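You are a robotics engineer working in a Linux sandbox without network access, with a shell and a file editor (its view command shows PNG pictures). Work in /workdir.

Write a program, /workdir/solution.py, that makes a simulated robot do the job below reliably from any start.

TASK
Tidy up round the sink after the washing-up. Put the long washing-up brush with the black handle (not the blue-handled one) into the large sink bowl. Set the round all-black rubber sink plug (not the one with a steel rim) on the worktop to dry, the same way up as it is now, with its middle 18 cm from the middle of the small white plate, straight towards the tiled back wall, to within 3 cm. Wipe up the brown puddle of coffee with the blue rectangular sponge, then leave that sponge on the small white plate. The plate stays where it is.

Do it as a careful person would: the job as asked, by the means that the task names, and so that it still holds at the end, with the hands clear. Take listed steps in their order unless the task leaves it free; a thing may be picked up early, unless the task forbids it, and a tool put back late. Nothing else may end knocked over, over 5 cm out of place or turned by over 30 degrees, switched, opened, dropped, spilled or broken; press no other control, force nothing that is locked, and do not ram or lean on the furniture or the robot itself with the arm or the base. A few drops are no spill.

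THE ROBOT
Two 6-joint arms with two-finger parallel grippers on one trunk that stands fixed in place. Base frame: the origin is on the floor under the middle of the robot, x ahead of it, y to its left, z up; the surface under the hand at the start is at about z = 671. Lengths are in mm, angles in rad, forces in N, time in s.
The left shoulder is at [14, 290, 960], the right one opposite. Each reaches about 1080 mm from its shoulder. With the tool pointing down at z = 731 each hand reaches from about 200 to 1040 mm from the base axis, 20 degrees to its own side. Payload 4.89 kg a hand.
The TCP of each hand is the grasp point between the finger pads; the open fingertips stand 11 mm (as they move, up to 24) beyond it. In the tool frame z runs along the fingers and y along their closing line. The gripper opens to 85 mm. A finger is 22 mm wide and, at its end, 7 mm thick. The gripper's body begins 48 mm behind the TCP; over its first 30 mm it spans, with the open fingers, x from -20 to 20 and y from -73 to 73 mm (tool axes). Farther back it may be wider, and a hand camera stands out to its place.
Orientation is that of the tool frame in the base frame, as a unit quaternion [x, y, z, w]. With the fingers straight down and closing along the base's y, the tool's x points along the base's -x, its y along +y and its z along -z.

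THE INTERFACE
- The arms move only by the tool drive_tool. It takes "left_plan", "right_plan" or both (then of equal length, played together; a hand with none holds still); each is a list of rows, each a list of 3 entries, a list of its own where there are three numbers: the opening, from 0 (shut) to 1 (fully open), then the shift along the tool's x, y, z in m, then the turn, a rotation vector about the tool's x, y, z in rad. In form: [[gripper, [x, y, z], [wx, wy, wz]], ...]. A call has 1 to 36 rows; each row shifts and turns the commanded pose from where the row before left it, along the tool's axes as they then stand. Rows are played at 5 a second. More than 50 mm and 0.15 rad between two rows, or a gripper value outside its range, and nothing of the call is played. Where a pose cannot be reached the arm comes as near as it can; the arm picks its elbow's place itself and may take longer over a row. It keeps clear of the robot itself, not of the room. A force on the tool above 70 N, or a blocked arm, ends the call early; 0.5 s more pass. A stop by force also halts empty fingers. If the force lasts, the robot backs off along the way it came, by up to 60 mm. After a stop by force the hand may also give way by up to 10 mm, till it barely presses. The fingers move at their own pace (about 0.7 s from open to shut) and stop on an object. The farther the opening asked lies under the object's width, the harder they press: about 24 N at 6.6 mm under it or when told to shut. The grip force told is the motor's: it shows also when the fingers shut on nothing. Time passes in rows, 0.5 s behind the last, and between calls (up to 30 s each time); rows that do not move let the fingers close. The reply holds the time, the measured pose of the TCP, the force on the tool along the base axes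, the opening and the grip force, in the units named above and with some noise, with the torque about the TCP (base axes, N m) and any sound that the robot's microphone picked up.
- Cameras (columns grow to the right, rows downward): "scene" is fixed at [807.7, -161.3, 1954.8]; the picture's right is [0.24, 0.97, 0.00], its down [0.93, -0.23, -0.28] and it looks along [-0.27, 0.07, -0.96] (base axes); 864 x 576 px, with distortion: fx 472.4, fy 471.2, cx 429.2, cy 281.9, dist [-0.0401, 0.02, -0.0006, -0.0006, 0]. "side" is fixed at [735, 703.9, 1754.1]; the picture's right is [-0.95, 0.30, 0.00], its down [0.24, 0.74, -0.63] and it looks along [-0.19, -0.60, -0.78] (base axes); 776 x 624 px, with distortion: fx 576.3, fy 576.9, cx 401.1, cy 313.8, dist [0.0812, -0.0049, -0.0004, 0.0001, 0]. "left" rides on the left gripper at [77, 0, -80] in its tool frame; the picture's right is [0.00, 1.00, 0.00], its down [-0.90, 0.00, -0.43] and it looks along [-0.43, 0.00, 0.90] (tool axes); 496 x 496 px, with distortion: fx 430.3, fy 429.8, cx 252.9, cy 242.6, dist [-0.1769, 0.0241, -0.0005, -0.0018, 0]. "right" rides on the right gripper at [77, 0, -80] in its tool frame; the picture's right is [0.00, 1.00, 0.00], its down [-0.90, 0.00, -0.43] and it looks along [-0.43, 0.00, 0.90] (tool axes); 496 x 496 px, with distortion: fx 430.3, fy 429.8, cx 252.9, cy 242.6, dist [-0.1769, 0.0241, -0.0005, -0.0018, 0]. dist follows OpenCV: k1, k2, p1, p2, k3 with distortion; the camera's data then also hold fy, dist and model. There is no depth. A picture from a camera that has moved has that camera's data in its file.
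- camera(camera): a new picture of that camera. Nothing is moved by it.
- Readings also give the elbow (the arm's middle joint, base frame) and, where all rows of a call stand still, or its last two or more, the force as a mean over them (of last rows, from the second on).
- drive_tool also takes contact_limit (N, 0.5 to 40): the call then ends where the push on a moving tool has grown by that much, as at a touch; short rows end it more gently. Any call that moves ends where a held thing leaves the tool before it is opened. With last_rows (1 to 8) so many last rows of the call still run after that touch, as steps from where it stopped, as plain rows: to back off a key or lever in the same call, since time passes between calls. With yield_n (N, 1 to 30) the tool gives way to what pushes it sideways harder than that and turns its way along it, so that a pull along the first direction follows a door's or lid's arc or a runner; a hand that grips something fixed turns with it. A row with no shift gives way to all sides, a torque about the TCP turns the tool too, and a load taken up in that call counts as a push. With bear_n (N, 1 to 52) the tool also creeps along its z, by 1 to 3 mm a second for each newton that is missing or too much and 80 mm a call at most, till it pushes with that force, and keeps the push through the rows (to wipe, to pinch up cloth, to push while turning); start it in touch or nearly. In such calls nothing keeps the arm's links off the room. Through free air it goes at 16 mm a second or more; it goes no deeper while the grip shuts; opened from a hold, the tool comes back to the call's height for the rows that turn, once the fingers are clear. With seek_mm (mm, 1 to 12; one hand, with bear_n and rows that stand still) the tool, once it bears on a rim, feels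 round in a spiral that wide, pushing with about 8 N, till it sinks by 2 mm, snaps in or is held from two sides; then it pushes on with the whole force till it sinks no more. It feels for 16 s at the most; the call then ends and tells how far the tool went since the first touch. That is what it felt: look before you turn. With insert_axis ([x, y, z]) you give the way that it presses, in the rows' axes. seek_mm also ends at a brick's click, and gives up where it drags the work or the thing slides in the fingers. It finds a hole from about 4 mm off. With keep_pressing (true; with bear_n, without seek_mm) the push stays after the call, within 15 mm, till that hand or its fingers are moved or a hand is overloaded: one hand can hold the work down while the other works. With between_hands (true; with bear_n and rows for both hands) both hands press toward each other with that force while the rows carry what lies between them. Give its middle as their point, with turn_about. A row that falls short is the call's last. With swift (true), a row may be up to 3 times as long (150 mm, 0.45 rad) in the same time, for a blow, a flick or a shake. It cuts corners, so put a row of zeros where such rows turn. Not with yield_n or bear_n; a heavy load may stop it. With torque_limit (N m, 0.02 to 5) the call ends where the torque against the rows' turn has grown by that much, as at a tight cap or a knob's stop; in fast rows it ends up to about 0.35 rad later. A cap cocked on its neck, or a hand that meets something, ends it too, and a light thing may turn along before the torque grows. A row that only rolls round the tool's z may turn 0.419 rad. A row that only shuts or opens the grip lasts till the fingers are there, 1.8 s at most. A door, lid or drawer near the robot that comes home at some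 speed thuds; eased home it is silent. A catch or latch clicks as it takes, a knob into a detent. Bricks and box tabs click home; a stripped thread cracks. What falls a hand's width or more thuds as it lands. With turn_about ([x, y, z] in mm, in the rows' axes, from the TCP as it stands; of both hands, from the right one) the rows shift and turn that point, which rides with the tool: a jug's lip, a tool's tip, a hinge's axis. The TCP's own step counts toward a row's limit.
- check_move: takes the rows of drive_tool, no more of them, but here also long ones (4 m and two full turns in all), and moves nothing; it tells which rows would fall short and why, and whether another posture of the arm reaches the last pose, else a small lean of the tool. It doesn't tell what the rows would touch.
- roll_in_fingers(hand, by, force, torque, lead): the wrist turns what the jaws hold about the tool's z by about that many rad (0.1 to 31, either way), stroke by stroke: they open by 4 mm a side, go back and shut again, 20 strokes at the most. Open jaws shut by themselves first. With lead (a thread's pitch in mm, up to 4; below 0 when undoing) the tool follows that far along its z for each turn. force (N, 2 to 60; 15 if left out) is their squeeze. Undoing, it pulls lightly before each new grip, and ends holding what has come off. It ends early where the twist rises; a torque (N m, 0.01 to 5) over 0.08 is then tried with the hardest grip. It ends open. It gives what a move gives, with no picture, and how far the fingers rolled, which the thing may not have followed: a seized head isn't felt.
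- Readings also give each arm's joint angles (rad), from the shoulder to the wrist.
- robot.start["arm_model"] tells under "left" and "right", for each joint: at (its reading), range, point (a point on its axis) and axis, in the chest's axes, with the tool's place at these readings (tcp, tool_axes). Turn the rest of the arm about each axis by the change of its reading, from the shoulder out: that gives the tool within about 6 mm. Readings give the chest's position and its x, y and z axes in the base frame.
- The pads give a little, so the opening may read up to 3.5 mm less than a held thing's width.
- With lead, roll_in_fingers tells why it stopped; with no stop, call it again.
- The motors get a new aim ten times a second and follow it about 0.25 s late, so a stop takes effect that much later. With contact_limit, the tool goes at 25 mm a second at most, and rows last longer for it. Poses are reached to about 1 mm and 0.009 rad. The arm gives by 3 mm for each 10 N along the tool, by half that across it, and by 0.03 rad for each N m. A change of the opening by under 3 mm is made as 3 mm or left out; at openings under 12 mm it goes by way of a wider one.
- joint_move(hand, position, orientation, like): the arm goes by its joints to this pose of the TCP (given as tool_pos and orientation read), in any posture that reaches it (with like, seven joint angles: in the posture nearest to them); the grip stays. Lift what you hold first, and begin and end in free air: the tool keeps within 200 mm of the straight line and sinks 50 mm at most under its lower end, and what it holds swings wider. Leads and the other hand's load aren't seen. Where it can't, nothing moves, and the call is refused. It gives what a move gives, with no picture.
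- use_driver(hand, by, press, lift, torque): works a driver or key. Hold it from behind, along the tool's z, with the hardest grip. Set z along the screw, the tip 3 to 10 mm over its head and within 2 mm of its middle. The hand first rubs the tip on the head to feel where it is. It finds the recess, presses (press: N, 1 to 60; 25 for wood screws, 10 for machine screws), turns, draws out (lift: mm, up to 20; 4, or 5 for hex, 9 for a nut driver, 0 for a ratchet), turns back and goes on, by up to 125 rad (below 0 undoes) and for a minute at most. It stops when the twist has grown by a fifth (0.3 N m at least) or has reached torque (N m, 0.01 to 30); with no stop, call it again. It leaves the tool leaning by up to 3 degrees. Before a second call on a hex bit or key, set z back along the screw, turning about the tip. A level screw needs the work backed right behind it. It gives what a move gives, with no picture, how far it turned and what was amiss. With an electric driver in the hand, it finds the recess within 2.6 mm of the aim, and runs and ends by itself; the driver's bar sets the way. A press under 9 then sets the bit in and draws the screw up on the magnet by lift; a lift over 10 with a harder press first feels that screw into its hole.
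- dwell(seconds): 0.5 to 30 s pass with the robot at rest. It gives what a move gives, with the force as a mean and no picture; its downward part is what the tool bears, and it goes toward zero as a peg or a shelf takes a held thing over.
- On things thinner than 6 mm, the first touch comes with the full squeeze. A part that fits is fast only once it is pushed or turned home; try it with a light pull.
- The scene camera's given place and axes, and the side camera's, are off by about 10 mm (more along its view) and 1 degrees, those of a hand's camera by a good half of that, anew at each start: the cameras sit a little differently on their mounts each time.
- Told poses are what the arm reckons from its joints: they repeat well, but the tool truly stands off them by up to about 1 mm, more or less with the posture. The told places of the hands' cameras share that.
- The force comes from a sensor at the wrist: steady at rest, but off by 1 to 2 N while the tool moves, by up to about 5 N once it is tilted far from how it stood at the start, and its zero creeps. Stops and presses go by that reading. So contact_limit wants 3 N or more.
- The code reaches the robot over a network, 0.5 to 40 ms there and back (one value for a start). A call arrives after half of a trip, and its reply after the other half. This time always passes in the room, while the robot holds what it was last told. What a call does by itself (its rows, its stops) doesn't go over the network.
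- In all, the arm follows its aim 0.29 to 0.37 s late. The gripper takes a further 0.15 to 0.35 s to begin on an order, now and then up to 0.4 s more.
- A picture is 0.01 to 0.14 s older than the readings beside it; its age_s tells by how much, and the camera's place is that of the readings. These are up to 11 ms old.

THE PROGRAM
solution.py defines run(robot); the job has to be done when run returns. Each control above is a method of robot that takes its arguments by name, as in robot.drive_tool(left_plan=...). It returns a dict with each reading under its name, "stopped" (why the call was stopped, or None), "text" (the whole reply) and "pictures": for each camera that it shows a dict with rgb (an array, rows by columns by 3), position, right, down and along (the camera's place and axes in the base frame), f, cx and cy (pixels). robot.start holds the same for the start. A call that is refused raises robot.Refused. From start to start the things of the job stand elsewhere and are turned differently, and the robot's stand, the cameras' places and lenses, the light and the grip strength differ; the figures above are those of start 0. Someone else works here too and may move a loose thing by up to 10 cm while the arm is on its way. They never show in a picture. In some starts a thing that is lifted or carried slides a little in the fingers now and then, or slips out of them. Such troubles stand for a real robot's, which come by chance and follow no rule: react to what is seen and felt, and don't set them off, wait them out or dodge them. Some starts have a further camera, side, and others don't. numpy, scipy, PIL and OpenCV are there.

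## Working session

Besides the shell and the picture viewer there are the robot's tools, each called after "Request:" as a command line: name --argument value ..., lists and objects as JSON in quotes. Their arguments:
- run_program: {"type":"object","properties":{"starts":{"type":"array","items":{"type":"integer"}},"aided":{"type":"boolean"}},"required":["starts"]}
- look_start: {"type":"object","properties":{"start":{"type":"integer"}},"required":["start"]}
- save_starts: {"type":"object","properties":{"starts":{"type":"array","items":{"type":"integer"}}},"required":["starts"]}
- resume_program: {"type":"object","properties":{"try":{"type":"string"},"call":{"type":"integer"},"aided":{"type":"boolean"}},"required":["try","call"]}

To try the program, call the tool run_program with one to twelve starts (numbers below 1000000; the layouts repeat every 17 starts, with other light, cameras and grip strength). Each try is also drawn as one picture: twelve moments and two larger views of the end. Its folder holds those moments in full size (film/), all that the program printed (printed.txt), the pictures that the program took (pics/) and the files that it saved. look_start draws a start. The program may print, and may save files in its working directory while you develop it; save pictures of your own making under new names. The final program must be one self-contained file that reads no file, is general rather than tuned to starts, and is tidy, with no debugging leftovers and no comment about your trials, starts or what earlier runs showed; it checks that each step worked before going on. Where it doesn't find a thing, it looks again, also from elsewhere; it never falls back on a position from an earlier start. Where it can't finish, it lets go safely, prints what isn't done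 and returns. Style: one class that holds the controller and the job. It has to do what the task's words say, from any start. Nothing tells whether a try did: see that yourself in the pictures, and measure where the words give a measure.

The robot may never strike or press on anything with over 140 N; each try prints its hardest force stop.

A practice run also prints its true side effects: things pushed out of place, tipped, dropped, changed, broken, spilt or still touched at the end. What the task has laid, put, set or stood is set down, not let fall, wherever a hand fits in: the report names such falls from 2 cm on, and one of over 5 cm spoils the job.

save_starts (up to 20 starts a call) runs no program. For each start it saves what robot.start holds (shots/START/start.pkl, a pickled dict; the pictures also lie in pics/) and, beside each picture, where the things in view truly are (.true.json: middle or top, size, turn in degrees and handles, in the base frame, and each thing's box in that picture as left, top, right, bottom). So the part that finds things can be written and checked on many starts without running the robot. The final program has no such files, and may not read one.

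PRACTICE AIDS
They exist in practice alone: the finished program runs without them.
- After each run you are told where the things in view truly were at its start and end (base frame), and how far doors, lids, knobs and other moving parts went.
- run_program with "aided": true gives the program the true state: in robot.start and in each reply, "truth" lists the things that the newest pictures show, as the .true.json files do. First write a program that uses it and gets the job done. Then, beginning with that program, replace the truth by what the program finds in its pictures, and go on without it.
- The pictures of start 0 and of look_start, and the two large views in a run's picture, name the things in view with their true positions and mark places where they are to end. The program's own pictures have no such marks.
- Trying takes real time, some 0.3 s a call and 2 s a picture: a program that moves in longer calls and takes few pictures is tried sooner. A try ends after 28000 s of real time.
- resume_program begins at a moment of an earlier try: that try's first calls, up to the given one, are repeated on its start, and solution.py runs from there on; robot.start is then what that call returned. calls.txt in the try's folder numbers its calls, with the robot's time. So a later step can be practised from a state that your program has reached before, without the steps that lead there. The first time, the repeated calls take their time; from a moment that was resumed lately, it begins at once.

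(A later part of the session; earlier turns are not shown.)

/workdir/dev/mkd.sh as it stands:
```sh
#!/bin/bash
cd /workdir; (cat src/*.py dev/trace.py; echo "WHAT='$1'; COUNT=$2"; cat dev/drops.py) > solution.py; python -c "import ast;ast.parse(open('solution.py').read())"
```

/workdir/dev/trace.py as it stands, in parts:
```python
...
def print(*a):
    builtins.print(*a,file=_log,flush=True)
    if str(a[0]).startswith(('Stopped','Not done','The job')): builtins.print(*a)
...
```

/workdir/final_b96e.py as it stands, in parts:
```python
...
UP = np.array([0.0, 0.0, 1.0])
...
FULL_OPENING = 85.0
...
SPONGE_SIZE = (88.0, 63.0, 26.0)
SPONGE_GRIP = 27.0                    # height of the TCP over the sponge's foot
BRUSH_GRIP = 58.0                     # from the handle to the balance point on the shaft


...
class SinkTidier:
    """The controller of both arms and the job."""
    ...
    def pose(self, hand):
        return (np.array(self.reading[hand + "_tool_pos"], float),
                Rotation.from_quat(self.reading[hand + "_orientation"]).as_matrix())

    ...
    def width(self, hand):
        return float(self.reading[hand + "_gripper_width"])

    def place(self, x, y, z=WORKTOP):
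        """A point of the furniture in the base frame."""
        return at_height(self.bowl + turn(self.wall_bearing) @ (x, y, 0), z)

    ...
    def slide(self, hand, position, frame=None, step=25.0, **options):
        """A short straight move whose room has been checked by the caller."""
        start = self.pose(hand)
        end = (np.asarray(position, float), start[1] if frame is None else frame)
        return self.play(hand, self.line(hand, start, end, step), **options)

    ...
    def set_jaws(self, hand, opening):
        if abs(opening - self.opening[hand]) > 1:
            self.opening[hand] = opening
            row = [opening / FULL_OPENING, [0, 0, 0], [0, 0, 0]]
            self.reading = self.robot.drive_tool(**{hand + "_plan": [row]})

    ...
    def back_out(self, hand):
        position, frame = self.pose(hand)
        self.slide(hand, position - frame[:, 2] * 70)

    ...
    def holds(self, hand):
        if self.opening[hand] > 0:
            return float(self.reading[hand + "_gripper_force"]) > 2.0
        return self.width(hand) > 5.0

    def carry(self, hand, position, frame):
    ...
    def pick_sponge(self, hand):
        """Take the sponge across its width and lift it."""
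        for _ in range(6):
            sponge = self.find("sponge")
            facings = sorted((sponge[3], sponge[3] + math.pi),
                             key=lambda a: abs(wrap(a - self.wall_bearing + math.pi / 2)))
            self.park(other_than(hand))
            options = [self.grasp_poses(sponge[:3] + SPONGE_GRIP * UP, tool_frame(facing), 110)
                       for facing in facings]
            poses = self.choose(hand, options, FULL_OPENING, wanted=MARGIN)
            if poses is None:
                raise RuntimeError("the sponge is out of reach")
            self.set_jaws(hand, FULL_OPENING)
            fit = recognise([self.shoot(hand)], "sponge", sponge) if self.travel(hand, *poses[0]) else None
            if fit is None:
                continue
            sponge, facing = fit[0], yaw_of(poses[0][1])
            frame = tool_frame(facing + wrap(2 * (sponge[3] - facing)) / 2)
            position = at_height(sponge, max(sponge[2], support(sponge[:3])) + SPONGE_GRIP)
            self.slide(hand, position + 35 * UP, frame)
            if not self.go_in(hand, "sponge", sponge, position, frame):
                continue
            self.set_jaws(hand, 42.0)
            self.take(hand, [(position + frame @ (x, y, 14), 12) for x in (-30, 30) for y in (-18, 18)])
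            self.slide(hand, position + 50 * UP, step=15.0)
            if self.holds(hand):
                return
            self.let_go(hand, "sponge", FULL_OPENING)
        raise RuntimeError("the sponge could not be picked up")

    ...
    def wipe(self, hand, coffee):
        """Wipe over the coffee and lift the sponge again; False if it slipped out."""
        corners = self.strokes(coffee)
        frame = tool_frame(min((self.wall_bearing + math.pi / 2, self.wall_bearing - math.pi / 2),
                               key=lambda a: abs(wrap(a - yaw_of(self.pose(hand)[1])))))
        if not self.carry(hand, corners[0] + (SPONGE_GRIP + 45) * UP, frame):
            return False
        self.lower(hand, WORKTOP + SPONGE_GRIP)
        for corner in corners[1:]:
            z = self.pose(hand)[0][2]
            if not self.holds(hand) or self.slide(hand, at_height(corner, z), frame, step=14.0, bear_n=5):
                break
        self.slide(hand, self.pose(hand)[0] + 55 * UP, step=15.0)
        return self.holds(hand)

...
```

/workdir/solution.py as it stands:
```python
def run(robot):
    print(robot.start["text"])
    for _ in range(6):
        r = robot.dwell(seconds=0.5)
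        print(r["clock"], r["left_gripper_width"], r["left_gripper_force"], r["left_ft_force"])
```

```bash
cd /workdir; cp final_b96e.py solution.py; grep -n "holds(" solution.py; grep -n "set_jaws" solution.py; cp -r src src_b96e; python3 - <<'E'
import glob
def sub(old,new):
    hits=[f for f in glob.glob('src/*.py') if old in open(f).read()]
    assert len(hits)==1,(old,hits)
    s=open(hits[0]).read(); assert s.count(old)==1
    open(hits[0],'w').write(s.replace(old,new))
sub('''SPONGE_GRIP = 27.0                    # height of the TCP over the sponge's foot
''','''SPONGE_GRIP = 27.0                    # height of the TCP over the sponge's foot
SPONGE_SQUEEZE = 42.0                 # opening of the jaws that holds the sponge
''')
sub('''        return float(self.reading[hand + "_gripper_width"])
''','''        return float(self.reading[hand + "_gripper_width"])

    def presses(self, hand):
        return float(self.reading[hand + "_gripper_force"]) > 2.0
''')
sub('''        if self.opening[hand] > 0:
            return float(self.reading[hand + "_gripper_force"]) > 2.0
        return self.width(hand) > 5.0
''','''        """Whether the jaws still have their load; a slack grip on the sponge is tightened first."""
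        if self.opening[hand] == 0:
            return self.width(hand) > 5.0
        if not self.presses(hand):
            self.set_jaws(hand, SPONGE_SQUEEZE - 3.5)
        return self.presses(hand)
''')
sub('self.set_jaws(hand, 42.0)','self.set_jaws(hand, SPONGE_SQUEEZE)')
E
cat src/*.py > new.py; diff final_b96e.py new.py; sed -n '/def pick_brush/,/def pick_sponge/p' new.py
(cat new.py; cat <<'E'


def run(robot):
    t = SinkTidier(robot)
    show = lambda what: print(what, t.reading["clock"], t.width("left"), t.reading["left_gripper_force"])
    t.opening["left"] = SPONGE_SQUEEZE
    show("slack")
    print("holds:", t.holds("left")); show("after")
    t.slide("left", t.pose("left")[0] + 50 * UP, step=15.0)
    print("holds:", t.holds("left")); show("lifted")
    t.slide("left", t.pose("left")[0] - 50 * UP, step=15.0)
    t.set_jaws("left", FULL_OPENING)
    t.back_out("left")
    t.set_jaws("left", SPONGE_SQUEEZE); show("empty")
    print("holds:", t.holds("left")); show("after")
    print("holds:", t.holds("left")); show("again")
E
) > solution.py
```

```text
924:    def holds(self, hand):
932:            if not self.holds(hand):
935:                return self.holds(hand)
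942:        if self.holds(hand) and position[2] > z + 90:
945:            touched = self.holds(hand) and self.slide(hand, at_height(position, z - 20), step=4.0,
970:        if self.holds(hand) and self.gap(hand, self.joints(hand), opening) < 2 * MARGIN:
978:    def brush_holds(self, hand, brush):
999:                                                           self.brush_holds(hand, brush)):
1079:            if self.holds(hand):
1082:            self.brush_laid = self.holds(hand)
1167:            if self.holds(hand):
1201:            if self.holds(hand):
1231:            if not self.holds(hand) or self.slide(hand, at_height(corner, z), frame, step=14.0, bear_n=5):
1234:        return self.holds(hand)
1291:                if self.holds(hand):
750:    def set_jaws(self, hand, opening):
773:        self.set_jaws(hand, FULL_OPENING)
908:        self.set_jaws(hand, opening)
955:        self.set_jaws(hand, opening)
1038:            self.set_jaws(hand, 36.0)
1042:        self.set_jaws(hand, 0.0)
1106:        self.set_jaws(hand, FULL_OPENING)
1113:        self.set_jaws(hand, 28.0)
1130:        self.set_jaws(hand, 0.0)
1188:            self.set_jaws(hand, FULL_OPENING)
1198:            self.set_jaws(hand, 42.0)
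43a44
> SPONGE_SQUEEZE = 42.0                 # opening of the jaws that holds the sponge
550a552,554
>     def presses(self, hand):
>         return float(self.reading[hand + "_gripper_force"]) > 2.0
> 
925,927c929,934
<         if self.opening[hand] > 0:
<             return float(self.reading[hand + "_gripper_force"]) > 2.0
<         return self.width(hand) > 5.0
---
>         """Whether the jaws still have their load; a slack grip on the sponge is tightened first."""
>         if self.opening[hand] == 0:
>             return self.width(hand) > 5.0
>         if not self.presses(hand):
>             self.set_jaws(hand, SPONGE_SQUEEZE - 3.5)
>         return self.presses(hand)
1198c1205
<             self.set_jaws(hand, 42.0)
---
>             self.set_jaws(hand, SPONGE_SQUEEZE)
    def pick_brush(self, hand, brush):
        """Take the brush and lift it; gives how high the TCP stood over its support, or None."""
        if support(brush) == BOWL_FLOOR:
            brush = np.r_[at_height(brush, BOWL_FLOOR + 15), brush[3], 0]
        poses = self.brush_grasp(hand, brush)
        if poses is None:
            raise RuntimeError("the brush is out of reach")
        if support(brush) == BOWL_FLOOR:
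            astride = self.feel_in(hand, *poses[2], 48.0, 3)
        else:
            brush = self.measure_brush(hand, brush, poses[0])
            poses = None if brush is None else self.brush_grasp(hand, brush)
            self.set_jaws(hand, 36.0)
            astride = poses and self.travel(hand, *poses[1]) and self.go_in(hand, "brush", brush, *poses[2])
        if not astride:
            return None
        self.set_jaws(hand, 0.0)
        position, frame = self.pose(hand)
        if not 7 < self.width(hand) < 30:
            self.let_go(hand, "brush", 36.0)
            return None
        middles = placed(np.array([(-95, 0, 0), (-50, 0, 0), (0, 0, 0), (105, 0, 0), (180, -15, 0)]), brush)
        middles[-1, 2] = support(brush) + 31
        self.take(hand, zip(middles, (13, 13, 13, 13, 34)))
        self.slide(hand, position + 58 * UP - 8 * frame[:, 2] * (1, 1, 0), step=12.0)
        return position[2] - support(position)

    def brush_berth(self, hand, height):
        """Poses that lay the held brush on the bowl's floor, in front of the drain."""
        frame, (tail, _, neck, shaft, _) = self.pose(hand)[1], self.load[hand][:, :3]
        spins = [wrap(self.wall_bearing + side * math.pi / 2 + skew - bearing(frame @ (shaft - tail)))
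                 for side in (1, -1) for skew in (0.1, 0.35, -0.2)]
        frames = [turn(spin) @ attitude for spin in sorted(spins, key=abs)
                  for attitude in (frame, tool_frame(yaw_of(frame)))]
        heights = (WORKTOP + 90, WORKTOP - 20, WORKTOP - 110, BOWL_FLOOR + height + 45)
        options = [[(at_height(self.place(x, 0) - frame @ (neck + shaft) / 2, z), frame) for z in heights]
                   for frame in frames for x in (-65, -45)]
        berth = self.choose(hand, options, self.width(hand), wanted=MARGIN + 3)
        if berth is None:
            raise RuntimeError("there is no way down into the bowl")
        return berth

    def put_brush_in_bowl(self):
        """A brush that slipped into the bowl is taken up again and set down."""
        hand = "right"
        for _ in range(9):
            brush = self.find("brush")
            if support(brush) == BOWL_FLOOR and self.brush_laid:
                return
            height = self.pick_brush(hand, brush)
            if height is None:
                continue
            self.draw_clear(hand)
            if self.holds(hand):
                self.carry(hand, *self.brush_berth(hand, height)[0])
            self.lower(hand, BOWL_FLOOR + height)
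            self.brush_laid = self.holds(hand)
            self.let_go(hand, "brush", 45.0)
        raise RuntimeError("the brush could not be picked up and kept hold of")

    # ------------------------------------------------------------------------ the plug

    def rim_grip(self, centre, towards, lean, side):
        """The pose that pinches the near rim of a plug whose foot stands at `centre`."""
        pointing = leaning(towards, lean)
        tip = centre - 33 * heading(towards) + (16 - 7 * math.sin(lean)) * UP
        return tip - FINGERTIP * pointing, tool_frame(towards + side * math.pi / 2, pointing)

    def best_rim_grip(self, hand, centre, leans, sides=(1, -1), preferred=0.0):
        """The most natural way to hold a plug at a place, (towards, lean, side), or None."""
        ahead = self.reach_bearing(hand, centre)
        swings = sorted(np.arange(-10, 11) * 0.3, key=lambda swing: abs(wrap(swing - preferred)))
        grips = [(ahead + swing, lean, side) for lean in leans for swing in swings for side in sides]
        options = [self.grasp_poses(*self.rim_grip(centre, *grip), 70) for grip in grips]
        poses = self.choose(hand, options, 28.0, wanted=MARGIN + 4)
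        return next((grip for grip, option in zip(grips, options) if option is poses), None)

    def close_in_on_plug(self, hand, plug, grip):
        """Bring the fingers astride the rim of a plug on the worktop, by close views."""
        position, frame = self.rim_grip(plug[:3], *grip)
        self.set_jaws(hand, FULL_OPENING)
        if not self.travel(hand, position - 110 * frame[:, 2] + 15 * heading(grip[0]), frame):
            return False
        fit = recognise([self.shoot(hand)], "plug", plug)
        if fit is None:
            return False
        position, frame = self.rim_grip(fit[0][:3], *grip)
        self.set_jaws(hand, 28.0)
        return (self.travel(hand, position - 35 * frame[:, 2], frame)
                and self.go_in(hand, "plug", fit[0], position, frame))

    def pick_plug(self, hand, plug, swing):
        """Take the plug by its rim and lift it; gives the grip's lean and side, or None. In the
        bowl, `swing` sets the side to come from."""
        if support(plug) == WORKTOP:
            grip = self.best_rim_grip(hand, plug[:3], (0.52, 0.38, 0.15))
            astride = grip and self.close_in_on_plug(hand, plug, grip)
        else:
            grip = self.best_rim_grip(hand, plug[:3], (0.35, 0.5, 0.15), preferred=swing)
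            astride = grip and self.feel_in(hand, *self.rim_grip(plug[:3], *grip), 42.0, 6)
        if grip is None:
            raise RuntimeError("the plug is out of reach")
        if not astride:
            return None
        self.set_jaws(hand, 0.0)
        if not 8 < self.width(hand) < 18:
            self.let_go(hand, "plug", 28.0)
            return None
        position, frame = self.pose(hand)
        middle = position + FINGERTIP * frame[:, 2] + 33 * heading(grip[0])
        self.take(hand, [(middle + 25 * heading(k * math.pi / 3), 20) for k in range(6)])
        self.slide(hand, position + 45 * UP - 12 * frame[:, 2] * (1, 1, 0), step=12.0)
        return grip[1:]

    def plug_berth(self, hand, goal, lean, side):
        """The pose that sets the plug down at its goal, or else where the other hand can go on."""
        for spot in [goal] + [self.place(x, y) for x, y in ((50, 380), (30, 340), (80, 440))]:
            load, self.load[hand] = self.load[hand], None
            grip = self.best_rim_grip(hand, spot, (lean,), (side,))
            self.load[hand] = load
            if grip is not None:
                position, frame = self.rim_grip(spot, *grip)
                if self.route(hand, position + 45 * UP, frame) is not None:
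                    return position, frame
        raise RuntimeError("there is no room to set the plug down")

    def put_plug_behind_plate(self):
        self.find("plate")
        for attempt in range(12):
            plug = self.find("plug")
            goal = self.seen["plate"] + PLUG_TO_PLATE * heading(self.wall_bearing)
            if np.linalg.norm(plug[:3] - goal) < 12:
                if shows_dome(self.last_picture, plug):
                    raise RuntimeError("the plug lies upside down")
                return
            hand = self.nearer_hand(plug[:3])
            self.park(other_than(hand))
            grip = self.pick_plug(hand, plug, 2.4 * attempt)
            if grip is None:
                continue
            self.draw_clear(hand)
            if self.holds(hand):
                position, frame = self.plug_berth(hand, goal, *grip)
                if self.carry(hand, position + 45 * UP, frame):
                    self.lower(hand, position[2])
            self.let_go(hand, "plug", 28.0)
        raise RuntimeError("the plug could not be set in its place")

    # ------------------------------------------------------------------------ the sponge

    def pick_sponge(self, hand):
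```

Request:
resume_program --try "028_start3391" --call 76

```text
start 3391: the program ran to its end; ended at 156 s after 7 calls; force stops 0; side effects: blue sponge was laid on the spill, not wiped over it; picture: runs/031_start3391/film.png
truly, at the start (base frame, mm): dish brush middle [883.0, -188.0, 937.0], turned -90.0 degrees; large sink bowl top [550.0, -316.0, 667.0], turned -90.0 degrees; rubber stopper middle [895.0, -389.0, 924.0], turned -90.0 degrees; left worktop top [550.0, 320.0, 910.0], turned -90.0 degrees; blue sponge middle [380.0, 0.0, 923.0]; side plate top [476.0, 397.0, 916.0], turned -90.0 degrees; side plate middle [476.0, 397.0, 920.0], turned -90.0 degrees; lid middle [814.0, -36.0, 1039.0], turned -50.0 degrees; rinse aid bottle middle [814.0, -36.0, 977.0], turned -50.0 degrees; top drawer middle [563.0, 282.0, 780.0], slid to 0.0 (shut 0.0, open 477.0); tap spout middle [765.0, -543.0, 1259.0], turned to 0.0 degrees (shut -42.0, open 42.0)
truly, at the end (base frame, mm): dish brush middle [563.0, -307.0, 690.0], turned -87.0 degrees; large sink bowl top [550.0, -316.0, 667.0], turned -90.0 degrees; rubber stopper middle [658.0, 398.0, 924.0], turned -4.0 degrees; left worktop top [550.0, 320.0, 910.0], turned -90.0 degrees; blue sponge middle [449.0, -41.0, 923.0]; side plate top [476.0, 397.0, 916.0], turned -90.0 degrees; lid middle [814.0, -36.0, 1038.0], turned -50.0 degrees; rinse aid bottle middle [814.0, -36.0, 976.0], turned -50.0 degrees; top drawer middle [563.0, 282.0, 780.0], slid to 0.0 (shut 0.0, open 477.0); brush dish middle [871.0, -70.0, 922.0], turned -90.0 degrees; side plate middle [476.0, 397.0, 920.0], turned -90.0 degrees
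truly, parts that move: top drawer slides from 0 (shut) to 477 (open) mm: 0 at the start, 0 to 0 on the way, 0 at the end; tap spout turns from -42 (shut) to 42 (open) degrees: 0 at the start, 0 to 0 on the way, 0 at the end
slack 146.4 49.9 0.1
holds: True
after 147.7 38.5 6.2
holds: True
lifted 149.2 38.1 4.7
empty 154.9 42.5 0.0
holds: False
after 156.5 38.5 0.1
holds: False
again 156.5 38.5 0.1
```

```bash
cd /workdir; sed 's/^SPONGE_SQUEEZE = 42.0/SPONGE_SQUEEZE = 42.0/; s/self.slide(hand, self.pose(hand)\[0\] + 55 \* UP, step=15.0)/&\n        self.set_jaws(hand, SPONGE_SQUEEZE - 3.5)/' new.py > solution.py; diff new.py solution.py
```

```text
1240a1241
>         self.set_jaws(hand, SPONGE_SQUEEZE - 3.5)
```

Request:
run_program --starts '[44,52,3391]'

```text
start 44: the program ran to its end; ended at 218 s after 122 calls; force stops 0; side effects: none; picture: runs/032_start44/film.png
truly, at the start (base frame, mm): dish brush middle [883.0, -188.0, 937.0], turned -90.0 degrees; large sink bowl top [550.0, -316.0, 667.0], turned -90.0 degrees; rubber stopper middle [895.0, -389.0, 924.0], turned -90.0 degrees; left worktop top [550.0, 320.0, 910.0], turned -90.0 degrees; blue sponge middle [380.0, 0.0, 923.0]; side plate top [410.0, 229.0, 916.0], turned -90.0 degrees; tap spout middle [765.0, -543.0, 1259.0], turned to 0.0 degrees (shut -42.0, open 42.0); side plate middle [410.0, 229.0, 920.0], turned -90.0 degrees; lid middle [814.0, -36.0, 1039.0], turned -50.0 degrees
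truly, at the end (base frame, mm): dish brush middle [564.0, -306.0, 690.0], turned -89.0 degrees; large sink bowl top [550.0, -316.0, 667.0], turned -90.0 degrees; rubber stopper middle [591.0, 228.0, 924.0], turned -13.0 degrees; left worktop top [550.0, 320.0, 910.0], turned -90.0 degrees; blue sponge middle [411.0, 228.0, 929.0]; side plate top [410.0, 229.0, 916.0], turned -90.0 degrees; side plate middle [410.0, 229.0, 920.0], turned -90.0 degrees; tap spout middle [765.0, -543.0, 1259.0], turned to 0.0 degrees (shut -42.0, open 42.0)
truly, parts that move: tap spout turns from -42 (shut) to 42 (open) degrees: 0 at the start, 0 to 0 on the way, 0 at the end; top drawer slides from 0 (shut) to 477 (open) mm: 0 at the start, 0 to 0 on the way, 0 at the end; tap lever turns from 0 (shut) to 28 (open) degrees: 0 at the start, 0 to 0 on the way, 0 at the end; tap heat control turns from 0 (shut) to 60 (open) degrees: 0 at the start, 0 to 0 on the way, 0 at the end; left sink cupboard door turns from 0 (shut) to 108 (open) degrees: 0 at the start, 0 to 0 on the way, 0 at the end; second drawer slides from 0 (shut) to 477 (open) mm: 0 at the start, 0 to 0 on the way, 0 at the end
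The job is done.

start 52: the program ran to its end; ended at 197 s after 114 calls; force stops 0; side effects: none; picture: runs/032_start52/film.png
truly, at the start (base frame, mm): dish brush middle [933.0, -138.0, 937.0], turned -90.0 degrees; large sink bowl top [600.0, -266.0, 667.0], turned -90.0 degrees; rubber stopper middle [945.0, -339.0, 924.0], turned -90.0 degrees; left worktop top [600.0, 370.0, 910.0], turned -90.0 degrees; blue sponge middle [430.0, 50.0, 923.0]; side plate top [428.0, 221.0, 916.0], turned -90.0 degrees; side plate middle [428.0, 221.0, 920.0], turned -90.0 degrees; lid middle [864.0, 14.0, 1039.0], turned -50.0 degrees; tap spout middle [815.0, -492.0, 1259.0], turned to 0.0 degrees (shut -42.0, open 42.0); rinse aid bottle middle [864.0, 14.0, 977.0], turned -50.0 degrees; top drawer middle [613.0, 332.0, 780.0], slid to 0.0 (shut 0.0, open 477.0)
truly, at the end (base frame, mm): dish brush middle [609.0, -257.0, 690.0], turned -87.0 degrees; large sink bowl top [600.0, -266.0, 667.0], turned -90.0 degrees; rubber stopper middle [608.0, 220.0, 924.0], turned -9.0 degrees; left worktop top [600.0, 370.0, 910.0], turned -90.0 degrees; blue sponge middle [430.0, 220.0, 929.0]; side plate top [428.0, 221.0, 916.0], turned -90.0 degrees; side plate middle [428.0, 221.0, 920.0], turned -90.0 degrees
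truly, parts that move: tap spout turns from -42 (shut) to 42 (open) degrees: 0 at the start, 0 to 0 on the way, 0 at the end; top drawer slides from 0 (shut) to 477 (open) mm: 0 at the start, 0 to 0 on the way, 0 at the end; tap lever turns from 0 (shut) to 28 (open) degrees: 0 at the start, 0 to 0 on the way, 0 at the end; tap heat control turns from 0 (shut) to 60 (open) degrees: 0 at the start, 0 to 0 on the way, 0 at the end
The job is done.

start 3391: the program ran to its end; ended at 199 s after 110 calls; force stops 0; side effects: none; picture: runs/032_start3391/film.png
truly, at the start (base frame, mm): dish brush middle [883.0, -188.0, 937.0], turned -90.0 degrees; large sink bowl top [550.0, -316.0, 667.0], turned -90.0 degrees; rubber stopper middle [895.0, -389.0, 924.0], turned -90.0 degrees; left worktop top [550.0, 320.0, 910.0], turned -90.0 degrees; blue sponge middle [380.0, 0.0, 923.0]; side plate top [476.0, 397.0, 916.0], turned -90.0 degrees; side plate middle [476.0, 397.0, 920.0], turned -90.0 degrees; lid middle [814.0, -36.0, 1039.0], turned -50.0 degrees; rinse aid bottle middle [814.0, -36.0, 977.0], turned -50.0 degrees; top drawer middle [563.0, 282.0, 780.0], slid to 0.0 (shut 0.0, open 477.0); tap spout middle [765.0, -543.0, 1259.0], turned to 0.0 degrees (shut -42.0, open 42.0)
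truly, at the end (base frame, mm): dish brush middle [562.0, -308.0, 690.0], turned -88.0 degrees; large sink bowl top [550.0, -316.0, 667.0], turned -90.0 degrees; rubber stopper middle [654.0, 397.0, 924.0], turned -3.0 degrees; left worktop top [550.0, 320.0, 910.0], turned -90.0 degrees; blue sponge middle [476.0, 396.0, 929.0]; side plate top [476.0, 397.0, 916.0], turned -90.0 degrees; side plate middle [476.0, 397.0, 920.0], turned -90.0 degrees
truly, parts that move: top drawer slides from 0 (shut) to 477 (open) mm: 0 at the start, 0 to 0 on the way, 0 at the end; tap spout turns from -42 (shut) to 42 (open) degrees: 0 at the start, 0 to 0 on the way, 0 at the end; tap lever turns from 0 (shut) to 28 (open) degrees: 0 at the start, 0 to 0 on the way, 0 at the end; tap heat control turns from 0 (shut) to 60 (open) degrees: 0 at the start, 0 to 0 on the way, 0 at the end; left sink cupboard door turns from 0 (shut) to 108 (open) degrees: 0 at the start, 0 to 0 on the way, 0 at the end; second drawer slides from 0 (shut) to 477 (open) mm: 0 at the start, 0 to 0 on the way, 0 at the end
The job is done.
```

```bash
cd /workdir; cat src/*.py > solution.py; cmp solution.py new.py && md5sum solution.py; wc -l solution.py; ls runs | sed 's/.*start//' | sort -nu | tr '\n' ' '; echo; ls shots 2>/dev/null | sort -n | tr '\n' ' '
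```

```text
25644520764f3643e214fef5d3fd15ef  solution.py
1339 solution.py
0 1 2 3 4 5 6 7 8 9 10 11 12 13 14 15 16 17 18 19 20 21 22 23 24 25 26 27 28 29 30 31 32 33 34 35 36 37 38 39 40 41 42 43 44 45 46 47 48 49 50 51 52 53 54 55 56 57 58 59 60 61 62 63 64 65 66 1207 3391 8846 15013 42777 90210 133331 271828 314159 500009 777781 999983 
0 1 2 3 4 5 6 7 8 9 10 11 12 13 14 15 16 32 
```

Request:
run_program --starts '[1700,1701,1702,1703,1704,1705,1706,1707,1708,1709,1710,1711]'

```text
start 1700: the program ran to its end; ended at 203 s after 109 calls; force stops 0; side effects: none; picture: runs/033_start1700/film.png
truly, at the start (base frame, mm): dish brush middle [883.0, -188.0, 937.0], turned -90.0 degrees; large sink bowl top [550.0, -316.0, 667.0], turned -90.0 degrees; rubber stopper middle [895.0, -389.0, 924.0], turned -90.0 degrees; left worktop top [550.0, 320.0, 910.0], turned -90.0 degrees; blue sponge middle [380.0, 0.0, 923.0]; side plate top [451.0, 221.0, 916.0], turned -90.0 degrees; side plate middle [451.0, 221.0, 920.0], turned -90.0 degrees; lid middle [814.0, -36.0, 1039.0], turned -50.0 degrees; rinse aid bottle middle [814.0, -36.0, 977.0], turned -50.0 degrees; tap spout middle [765.0, -543.0, 1259.0], turned to 0.0 degrees (shut -42.0, open 42.0)
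truly, at the end (base frame, mm): dish brush middle [502.0, -327.0, 687.0], turned -71.0 degrees; large sink bowl top [550.0, -316.0, 667.0], turned -90.0 degrees; rubber stopper middle [634.0, 219.0, 924.0], turned -4.0 degrees; left worktop top [550.0, 320.0, 910.0], turned -90.0 degrees; blue sponge middle [451.0, 221.0, 929.0]; side plate top [451.0, 221.0, 916.0], turned -90.0 degrees; side plate middle [451.0, 221.0, 920.0], turned -90.0 degrees; tap spout middle [765.0, -543.0, 1259.0], turned to 0.0 degrees (shut -42.0, open 42.0)
truly, parts that move: tap spout turns from -42 (shut) to 42 (open) degrees: 0 at the start, 0 to 0 on the way, 0 at the end; tap lever turns from 0 (shut) to 28 (open) degrees: 0 at the start, 0 to 0 on the way, 0 at the end; tap heat control turns from 0 (shut) to 60 (open) degrees: 0 at the start, 0 to 0 on the way, 0 at the end
The job is done.

start 1701: the program ran to its end; ended at 192 s after 110 calls; force stops 0; side effects: none; picture: runs/033_start1701/film.png
truly, at the start (base frame, mm): dish brush middle [933.0, -138.0, 937.0], turned -90.0 degrees; large sink bowl top [600.0, -266.0, 667.0], turned -90.0 degrees; rubber stopper middle [945.0, -339.0, 924.0], turned -90.0 degrees; left worktop top [600.0, 370.0, 910.0], turned -90.0 degrees; blue sponge middle [430.0, 50.0, 923.0]; side plate top [428.0, 221.0, 916.0], turned -90.0 degrees; side plate middle [428.0, 221.0, 920.0], turned -90.0 degrees; tap spout middle [815.0, -492.0, 1259.0], turned to 0.0 degrees (shut -42.0, open 42.0); tap lever middle [894.0, -544.0, 1027.0], turned to 0.0 degrees (shut 0.0, open 28.0); tap heat control middle [896.0, -538.0, 997.0], turned to 0.0 degrees (shut 0.0, open 60.0); lid middle [864.0, 14.0, 1039.0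], turned -50.0 degrees; rinse aid bottle middle [864.0, 14.0, 977.0], turned -50.0 degrees
truly, at the end (base frame, mm): dish brush middle [613.0, -257.0, 690.0], turned -89.0 degrees; large sink bowl top [600.0, -266.0, 667.0], turned -90.0 degrees; rubber stopper middle [611.0, 225.0, 924.0], turned -12.0 degrees; left worktop top [600.0, 370.0, 910.0], turned -90.0 degrees; blue sponge middle [428.0, 222.0, 929.0]; side plate top [428.0, 221.0, 916.0], turned -90.0 degrees; side plate middle [428.0, 221.0, 920.0], turned -90.0 degrees
truly, parts that move: tap spout turns from -42 (shut) to 42 (open) degrees: 0 at the start, 0 to 0 on the way, 0 at the end; tap lever turns from 0 (shut) to 28 (open) degrees: 0 at the start, 0 to 0 on the way, 0 at the end; tap heat control turns from 0 (shut) to 60 (open) degrees: 0 at the start, 0 to 0 on the way, 0 at the end
The job is done.

start 1702: the program ran to its end; ended at 193 s after 108 calls; force stops 0; side effects: none; picture: runs/033_start1702/film.png
truly, at the start (base frame, mm): dish brush middle [833.0, -138.0, 937.0], turned -90.0 degrees; large sink bowl top [500.0, -266.0, 667.0], turned -90.0 degrees; rubber stopper middle [845.0, -339.0, 924.0], turned -90.0 degrees; left worktop top [500.0, 370.0, 910.0], turned -90.0 degrees; blue sponge middle [330.0, 50.0, 923.0]; side plate top [435.0, 317.0, 916.0], turned -90.0 degrees; side plate middle [435.0, 317.0, 920.0], turned -90.0 degrees; tap spout middle [715.0, -493.0, 1259.0], turned to 0.0 degrees (shut -42.0, open 42.0); lid middle [764.0, 14.0, 1039.0], turned -50.0 degrees; rinse aid bottle middle [764.0, 14.0, 977.0], turned -50.0 degrees; straw brush middle [857.0, -127.0, 913.0], turned -87.0 degrees; brush dish middle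 [821.0, -20.0, 922.0], turned -90.0 degrees; tap lever middle [794.0, -544.0, 1027.0], turned to 0.0 degrees (shut 0.0, open 28.0); tap heat control middle [795.0, -538.0, 997.0], turned to 0.0 degrees (shut 0.0, open 60.0)
truly, at the end (base frame, mm): dish brush middle [510.0, -257.0, 690.0], turned -84.0 degrees; large sink bowl top [500.0, -266.0, 667.0], turned -90.0 degrees; rubber stopper middle [617.0, 317.0, 924.0], turned -8.0 degrees; left worktop top [500.0, 370.0, 910.0], turned -90.0 degrees; blue sponge middle [435.0, 317.0, 929.0]; side plate top [435.0, 317.0, 916.0], turned -90.0 degrees; side plate middle [435.0, 317.0, 920.0], turned -90.0 degrees; tap spout middle [715.0, -493.0, 1259.0], turned to 0.0 degrees (shut -42.0, open 42.0)
truly, parts that move: tap spout turns from -42 (shut) to 42 (open) degrees: 0 at the start, 0 to 0 on the way, 0 at the end; tap lever turns from 0 (shut) to 28 (open) degrees: 0 at the start, 0 to 0 on the way, 0 at the end; tap heat control turns from 0 (shut) to 60 (open) degrees: 0 at the start, 0 to 0 on the way, 0 at the end; second drawer slides from 0 (shut) to 477 (open) mm: 0 at the start, 0 to 0 on the way, 0 at the end
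The job is done.

start 1703: the program ran to its end; ended at 195 s after 108 calls; force stops 0; side effects: none; picture: runs/033_start1703/film.png
truly, at the start (base frame, mm): dish brush middle [833.0, -188.0, 937.0], turned -90.0 degrees; large sink bowl top [500.0, -316.0, 667.0], turned -90.0 degrees; rubber stopper middle [845.0, -389.0, 924.0], turned -90.0 degrees; left worktop top [500.0, 320.0, 910.0], turned -90.0 degrees; blue sponge middle [330.0, 0.0, 923.0]; side plate top [526.0, 400.0, 916.0], turned -90.0 degrees; tap spout middle [715.0, -543.0, 1259.0], turned to 0.0 degrees (shut -42.0, open 42.0); lid middle [764.0, -36.0, 1039.0], turned -50.0 degrees; side plate middle [526.0, 400.0, 920.0], turned -90.0 degrees; rinse aid bottle middle [764.0, -36.0, 977.0], turned -50.0 degrees
truly, at the end (base frame, mm): dish brush middle [514.0, -305.0, 690.0], turned -89.0 degrees; large sink bowl top [500.0, -316.0, 667.0], turned -90.0 degrees; rubber stopper middle [708.0, 398.0, 924.0], turned -6.0 degrees; left worktop top [500.0, 320.0, 910.0], turned -90.0 degrees; blue sponge middle [526.0, 398.0, 929.0]; side plate top [526.0, 400.0, 916.0], turned -90.0 degrees; side plate middle [526.0, 400.0, 920.0], turned -90.0 degrees; tap spout middle [715.0, -543.0, 1259.0], turned to 0.0 degrees (shut -42.0, open 42.0)
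truly, parts that move: tap spout turns from -42 (shut) to 42 (open) degrees: 0 at the start, 0 to 0 on the way, 0 at the end; top drawer slides from 0 (shut) to 477 (open) mm: 0 at the start, 0 to 0 on the way, 0 at the end; tap lever turns from 0 (shut) to 28 (open) degrees: 0 at the start, 0 to 0 on the way, 0 at the end; tap heat control turns from 0 (shut) to 60 (open) degrees: 0 at the start, 0 to 0 on the way, 0 at the end
The job is done.

start 1704: the program ran to its end; ended at 225 s after 123 calls; force stops 0; side effects: none; picture: runs/033_start1704/film.png
truly, at the start (base frame, mm): dish brush middle [883.0, -138.0, 937.0], turned -90.0 degrees; large sink bowl top [550.0, -266.0, 667.0], turned -90.0 degrees; rubber stopper middle [895.0, -339.0, 924.0], turned -90.0 degrees; left worktop top [550.0, 370.0, 910.0], turned -90.0 degrees; blue sponge middle [380.0, 50.0, 923.0]; side plate top [506.0, 431.0, 916.0], turned -90.0 degrees; side plate middle [506.0, 431.0, 920.0], turned -90.0 degrees; tap spout middle [765.0, -493.0, 1259.0], turned to 0.0 degrees (shut -42.0, open 42.0); top drawer middle [563.0, 332.0, 780.0], slid to 0.0 (shut 0.0, open 477.0); lid middle [814.0, 14.0, 1039.0], turned -50.0 degrees
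truly, at the end (base frame, mm): dish brush middle [558.0, -258.0, 690.0], turned -90.0 degrees; large sink bowl top [550.0, -266.0, 667.0], turned -90.0 degrees; rubber stopper middle [686.0, 430.0, 924.0], turned 6.0 degrees; left worktop top [550.0, 370.0, 910.0], turned -90.0 degrees; blue sponge middle [506.0, 430.0, 929.0]; side plate top [506.0, 431.0, 916.0], turned -90.0 degrees; side plate middle [506.0, 431.0, 920.0], turned -90.0 degrees; tap spout middle [765.0, -493.0, 1259.0], turned to 0.0 degrees (shut -42.0, open 42.0)
truly, parts that move: tap spout turns from -42 (shut) to 42 (open) degrees: 0 at the start, 0 to 0 on the way, 0 at the end; top drawer slides from 0 (shut) to 477 (open) mm: 0 at the start, 0 to 0 on the way, 0 at the end; tap lever turns from 0 (shut) to 28 (open) degrees: 0 at the start, 0 to 0 on the way, 0 at the end; tap heat control turns from 0 (shut) to 60 (open) degrees: 0 at the start, 0 to 0 on the way, 0 at the end; left sink cupboard door turns from 0 (shut) to 108 (open) degrees: 0 at the start, 0 to 0 on the way, 0 at the end; second drawer slides from 0 (shut) to 477 (open) mm: 0 at the start, 0 to 0 on the way, 0 at the end
The job is done.

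start 1705: the program ran to its end; ended at 200 s after 111 calls; force stops 0; side effects: none; picture: runs/033_start1705/film.png
truly, at the start (base frame, mm): dish brush middle [883.0, -138.0, 937.0], turned -90.0 degrees; large sink bowl top [550.0, -266.0, 667.0], turned -90.0 degrees; rubber stopper middle [895.0, -339.0, 924.0], turned -90.0 degrees; left worktop top [550.0, 370.0, 910.0], turned -90.0 degrees; blue sponge middle [380.0, 50.0, 923.0]; side plate top [456.0, 438.0, 916.0], turned -90.0 degrees; side plate middle [456.0, 438.0, 920.0], turned -90.0 degrees; lid middle [814.0, 14.0, 1039.0], turned -50.0 degrees; tap spout middle [765.0, -493.0, 1259.0], turned to 0.0 degrees (shut -42.0, open 42.0); rinse aid bottle middle [814.0, 14.0, 977.0], turned -50.0 degrees
truly, at the end (base frame, mm): dish brush middle [563.0, -256.0, 690.0], turned -88.0 degrees; large sink bowl top [550.0, -266.0, 667.0], turned -90.0 degrees; rubber stopper middle [635.0, 438.0, 924.0], turned -4.0 degrees; left worktop top [550.0, 370.0, 910.0], turned -90.0 degrees; blue sponge middle [456.0, 437.0, 929.0]; side plate top [456.0, 438.0, 916.0], turned -90.0 degrees; side plate middle [456.0, 438.0, 920.0], turned -90.0 degrees; tap spout middle [765.0, -493.0, 1259.0], turned to 0.0 degrees (shut -42.0, open 42.0)
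truly, parts that move: tap spout turns from -42 (shut) to 42 (open) degrees: 0 at the start, 0 to 0 on the way, 0 at the end; tap lever turns from 0 (shut) to 28 (open) degrees: 0 at the start, 0 to 0 on the way, 0 at the end; tap heat control turns from 0 (shut) to 60 (open) degrees: 0 at the start, 0 to 0 on the way, 0 at the end
The job is done.

start 1706: the program ran to its end; ended at 235 s after 124 calls; force stops 0; side effects: none; picture: runs/033_start1706/film.png
truly, at the start (base frame, mm): dish brush middle [883.0, -88.0, 937.0], turned -90.0 degrees; large sink bowl top [550.0, -216.0, 667.0], turned -90.0 degrees; rubber stopper middle [895.0, -289.0, 924.0], turned -90.0 degrees; left worktop top [550.0, 420.0, 910.0], turned -90.0 degrees; blue sponge middle [380.0, 100.0, 923.0]; side plate top [488.0, 559.0, 916.0], turned -90.0 degrees; side plate middle [488.0, 559.0, 920.0], turned -90.0 degrees; top drawer middle [563.0, 382.0, 780.0], slid to 0.0 (shut 0.0, open 477.0); tap spout middle [765.0, -443.0, 1259.0], turned to 0.0 degrees (shut -42.0, open 42.0); lid middle [814.0, 64.0, 1039.0], turned -50.0 degrees
truly, at the end (base frame, mm): dish brush middle [565.0, -206.0, 690.0], turned -89.0 degrees; large sink bowl top [550.0, -216.0, 667.0], turned -90.0 degrees; rubber stopper middle [666.0, 557.0, 924.0], turned 30.0 degrees; left worktop top [550.0, 420.0, 910.0], turned -90.0 degrees; blue sponge middle [486.0, 558.0, 929.0]; side plate top [488.0, 559.0, 916.0], turned -90.0 degrees; side plate middle [488.0, 559.0, 920.0], turned -90.0 degrees; tap spout middle [765.0, -443.0, 1259.0], turned to 0.0 degrees (shut -42.0, open 42.0)
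truly, parts that move: top drawer slides from 0 (shut) to 477 (open) mm: 0 at the start, 0 to 0 on the way, 0 at the end; tap spout turns from -42 (shut) to 42 (open) degrees: 0 at the start, 0 to 0 on the way, 0 at the end; tap lever turns from 0 (shut) to 28 (open) degrees: 0 at the start, 0 to 0 on the way, 0 at the end; tap heat control turns from 0 (shut) to 60 (open) degrees: 0 at the start, 0 to 0 on the way, 0 at the end
The job is done.

start 1707: the program ran to its end; ended at 195 s after 108 calls; force stops 0; side effects: none; picture: runs/033_start1707/film.png
truly, at the start (base frame, mm): dish brush middle [883.0, -138.0, 937.0], turned -90.0 degrees; large sink bowl top [550.0, -266.0, 667.0], turned -90.0 degrees; rubber stopper middle [895.0, -339.0, 924.0], turned -90.0 degrees; left worktop top [550.0, 370.0, 910.0], turned -90.0 degrees; blue sponge middle [380.0, 50.0, 923.0]; side plate top [405.0, 391.0, 916.0], turned -90.0 degrees; side plate middle [405.0, 391.0, 920.0], turned -90.0 degrees; lid middle [814.0, 14.0, 1039.0], turned -50.0 degrees; top drawer middle [563.0, 332.0, 780.0], slid to 0.0 (shut 0.0, open 477.0); rinse aid bottle middle [814.0, 14.0, 977.0], turned -50.0 degrees
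truly, at the end (base frame, mm): dish brush middle [562.0, -256.0, 690.0], turned -87.0 degrees; large sink bowl top [550.0, -266.0, 667.0], turned -90.0 degrees; rubber stopper middle [589.0, 392.0, 924.0], turned -5.0 degrees; left worktop top [550.0, 370.0, 910.0], turned -90.0 degrees; blue sponge middle [406.0, 391.0, 929.0]; side plate top [405.0, 391.0, 916.0], turned -90.0 degrees; side plate middle [405.0, 391.0, 920.0], turned -90.0 degrees; tap spout middle [765.0, -492.0, 1259.0], turned to 0.0 degrees (shut -42.0, open 42.0)
truly, parts that move: top drawer slides from 0 (shut) to 477 (open) mm: 0 at the start, 0 to 0 on the way, 0 at the end; tap spout turns from -42 (shut) to 42 (open) degrees: 0 at the start, 0 to 0 on the way, 0 at the end; tap lever turns from 0 (shut) to 28 (open) degrees: 0 at the start, 0 to 0 on the way, 0 at the end; tap heat control turns from 0 (shut) to 60 (open) degrees: 0 at the start, 0 to 0 on the way, 0 at the end; second drawer slides from 0 (shut) to 477 (open) mm: 0 at the start, 0 to 0 on the way, 0 at the end
The job is done.

start 1708: the program ran to its end; ended at 195 s after 108 calls; force stops 0; side effects: none; picture: runs/033_start1708/film.png
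truly, at the start (base frame, mm): dish brush middle [883.0, -188.0, 937.0], turned -90.0 degrees; large sink bowl top [550.0, -316.0, 667.0], turned -90.0 degrees; rubber stopper middle [895.0, -389.0, 924.0], turned -90.0 degrees; left worktop top [550.0, 320.0, 910.0], turned -90.0 degrees; blue sponge middle [380.0, 0.0, 923.0]; side plate top [476.0, 397.0, 916.0], turned -90.0 degrees; side plate middle [476.0, 397.0, 920.0], turned -90.0 degrees; lid middle [814.0, -36.0, 1039.0], turned -50.0 degrees; top drawer middle [563.0, 282.0, 780.0], slid to 0.0 (shut 0.0, open 477.0); rinse aid bottle middle [814.0, -36.0, 977.0], turned -50.0 degrees; tap spout middle [765.0, -543.0, 1259.0], turned to 0.0 degrees (shut -42.0, open 42.0); kitchen roll middle [860.0, 520.0, 1025.0], turned -90.0 degrees
truly, at the end (base frame, mm): dish brush middle [563.0, -308.0, 690.0], turned -88.0 degrees; large sink bowl top [550.0, -316.0, 667.0], turned -90.0 degrees; rubber stopper middle [659.0, 396.0, 924.0], turned -4.0 degrees; left worktop top [550.0, 320.0, 910.0], turned -90.0 degrees; blue sponge middle [475.0, 396.0, 929.0]; side plate top [476.0, 397.0, 916.0], turned -90.0 degrees; side plate middle [476.0, 397.0, 920.0], turned -90.0 degrees; tap spout middle [765.0, -543.0, 1259.0], turned to 0.0 degrees (shut -42.0, open 42.0)
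truly, parts that move: top drawer slides from 0 (shut) to 477 (open) mm: 0 at the start, 0 to 0 on the way, 0 at the end; tap spout turns from -42 (shut) to 42 (open) degrees: 0 at the start, 0 to 0 on the way, 0 at the end; tap lever turns from 0 (shut) to 28 (open) degrees: 0 at the start, 0 to 0 on the way, 0 at the end; tap heat control turns from 0 (shut) to 60 (open) degrees: 0 at the start, 0 to 0 on the way, 0 at the end; left sink cupboard door turns from 0 (shut) to 108 (open) degrees: 0 at the start, 0 to 0 on the way, 0 at the end; second drawer slides from 0 (shut) to 477 (open) mm: 0 at the start, 0 to 0 on the way, 0 at the end
The job is done.

start 1709: the program ran to its end; ended at 204 s after 108 calls; force stops 0; side effects: none; picture: runs/033_start1709/film.png
truly, at the start (base frame, mm): dish brush middle [883.0, -188.0, 937.0], turned -90.0 degrees; large sink bowl top [550.0, -316.0, 667.0], turned -90.0 degrees; rubber stopper middle [895.0, -389.0, 924.0], turned -90.0 degrees; left worktop top [550.0, 320.0, 910.0], turned -90.0 degrees; blue sponge middle [380.0, 0.0, 923.0]; side plate top [414.0, 442.0, 916.0], turned -90.0 degrees; lid middle [814.0, -36.0, 1039.0], turned -50.0 degrees; rinse aid bottle middle [814.0, -36.0, 977.0], turned -50.0 degrees; side plate middle [414.0, 442.0, 920.0], turned -90.0 degrees; top drawer middle [563.0, 282.0, 780.0], slid to 0.0 (shut 0.0, open 477.0); brush dish middle [871.0, -70.0, 922.0], turned -90.0 degrees; tap spout middle [765.0, -542.0, 1259.0], turned to 0.0 degrees (shut -42.0, open 42.0)
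truly, at the end (base frame, mm): dish brush middle [561.0, -306.0, 690.0], turned -88.0 degrees; large sink bowl top [550.0, -316.0, 667.0], turned -90.0 degrees; rubber stopper middle [596.0, 440.0, 924.0], turned 7.0 degrees; left worktop top [550.0, 320.0, 910.0], turned -90.0 degrees; blue sponge middle [414.0, 440.0, 929.0]; side plate top [414.0, 442.0, 916.0], turned -90.0 degrees; side plate middle [414.0, 442.0, 920.0], turned -90.0 degrees; tap spout middle [765.0, -542.0, 1259.0], turned to 0.0 degrees (shut -42.0, open 42.0)
truly, parts that move: top drawer slides from 0 (shut) to 477 (open) mm: 0 at the start, 0 to 0 on the way, 0 at the end; tap spout turns from -42 (shut) to 42 (open) degrees: 0 at the start, 0 to 0 on the way, 0 at the end; tap lever turns from 0 (shut) to 28 (open) degrees: 0 at the start, 0 to 0 on the way, 0 at the end; tap heat control turns from 0 (shut) to 60 (open) degrees: 0 at the start, 0 to 0 on the way, 0 at the end; second drawer slides from 0 (shut) to 477 (open) mm: 0 at the start, 0 to 0 on the way, 0 at the end
The job is done.

start 1710: the program ran to its end; ended at 194 s after 109 calls; force stops 0; side effects: none; picture: runs/033_start1710/film.png
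truly, at the start (base frame, mm): dish brush middle [883.0, -188.0, 937.0], turned -90.0 degrees; large sink bowl top [550.0, -316.0, 667.0], turned -90.0 degrees; rubber stopper middle [895.0, -389.0, 924.0], turned -90.0 degrees; left worktop top [550.0, 320.0, 910.0], turned -90.0 degrees; blue sponge middle [380.0, 0.0, 923.0]; side plate top [410.0, 229.0, 916.0], turned -90.0 degrees; side plate middle [410.0, 229.0, 920.0], turned -90.0 degrees; tap spout middle [765.0, -542.0, 1259.0], turned to 0.0 degrees (shut -42.0, open 42.0); lid middle [814.0, -36.0, 1039.0], turned -50.0 degrees; rinse aid bottle middle [814.0, -36.0, 977.0], turned -50.0 degrees
truly, at the end (base frame, mm): dish brush middle [565.0, -304.0, 690.0], turned -89.0 degrees; large sink bowl top [550.0, -316.0, 667.0], turned -90.0 degrees; rubber stopper middle [594.0, 230.0, 924.0], turned -8.0 degrees; left worktop top [550.0, 320.0, 910.0], turned -90.0 degrees; blue sponge middle [410.0, 229.0, 929.0]; side plate top [410.0, 229.0, 916.0], turned -90.0 degrees; side plate middle [410.0, 229.0, 920.0], turned -90.0 degrees; tap spout middle [765.0, -542.0, 1259.0], turned to 0.0 degrees (shut -42.0, open 42.0)
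truly, parts that move: tap spout turns from -42 (shut) to 42 (open) degrees: 0 at the start, 0 to 0 on the way, 0 at the end; tap lever turns from 0 (shut) to 28 (open) degrees: 0 at the start, 0 to 0 on the way, 0 at the end; tap heat control turns from 0 (shut) to 60 (open) degrees: 0 at the start, 0 to 0 on the way, 0 at the end; left sink cupboard door turns from 0 (shut) to 108 (open) degrees: 0 at the start, 0 to 0 on the way, 0 at the end; second drawer slides from 0 (shut) to 477 (open) mm: 0 at the start, 0 to 0 on the way, 0 at the end
The job is done.

start 1711: the program ran to its end; ended at 200 s after 108 calls; force stops 0; side effects: none; picture: runs/033_start1711/film.png
truly, at the start (base frame, mm): dish brush middle [883.0, -188.0, 937.0], turned -90.0 degrees; large sink bowl top [550.0, -316.0, 667.0], turned -90.0 degrees; rubber stopper middle [895.0, -389.0, 924.0], turned -90.0 degrees; left worktop top [550.0, 320.0, 910.0], turned -90.0 degrees; blue sponge middle [380.0, 0.0, 923.0]; side plate top [431.0, 458.0, 916.0], turned -90.0 degrees; lid middle [814.0, -36.0, 1039.0], turned -50.0 degrees; side plate middle [431.0, 458.0, 920.0], turned -90.0 degrees; tap spout middle [765.0, -543.0, 1259.0], turned to 0.0 degrees (shut -42.0, open 42.0); rinse aid bottle middle [814.0, -36.0, 977.0], turned -50.0 degrees
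truly, at the end (base frame, mm): dish brush middle [559.0, -306.0, 690.0], turned -88.0 degrees; large sink bowl top [550.0, -316.0, 667.0], turned -90.0 degrees; rubber stopper middle [608.0, 454.0, 924.0], turned 0.0 degrees; left worktop top [550.0, 320.0, 910.0], turned -90.0 degrees; blue sponge middle [429.0, 457.0, 929.0]; side plate top [431.0, 458.0, 916.0], turned -90.0 degrees; side plate middle [431.0, 458.0, 920.0], turned -90.0 degrees; tap spout middle [765.0, -543.0, 1259.0], turned to 0.0 degrees (shut -42.0, open 42.0)
truly, parts that move: tap spout turns from -42 (shut) to 42 (open) degrees: 0 at the start, 0 to 0 on the way, 0 at the end; tap lever turns from 0 (shut) to 28 (open) degrees: 0 at the start, 0 to 0 on the way, 0 at the end; tap heat control turns from 0 (shut) to 60 (open) degrees: 0 at the start, 0 to 0 on the way, 0 at the end
The job is done.
```

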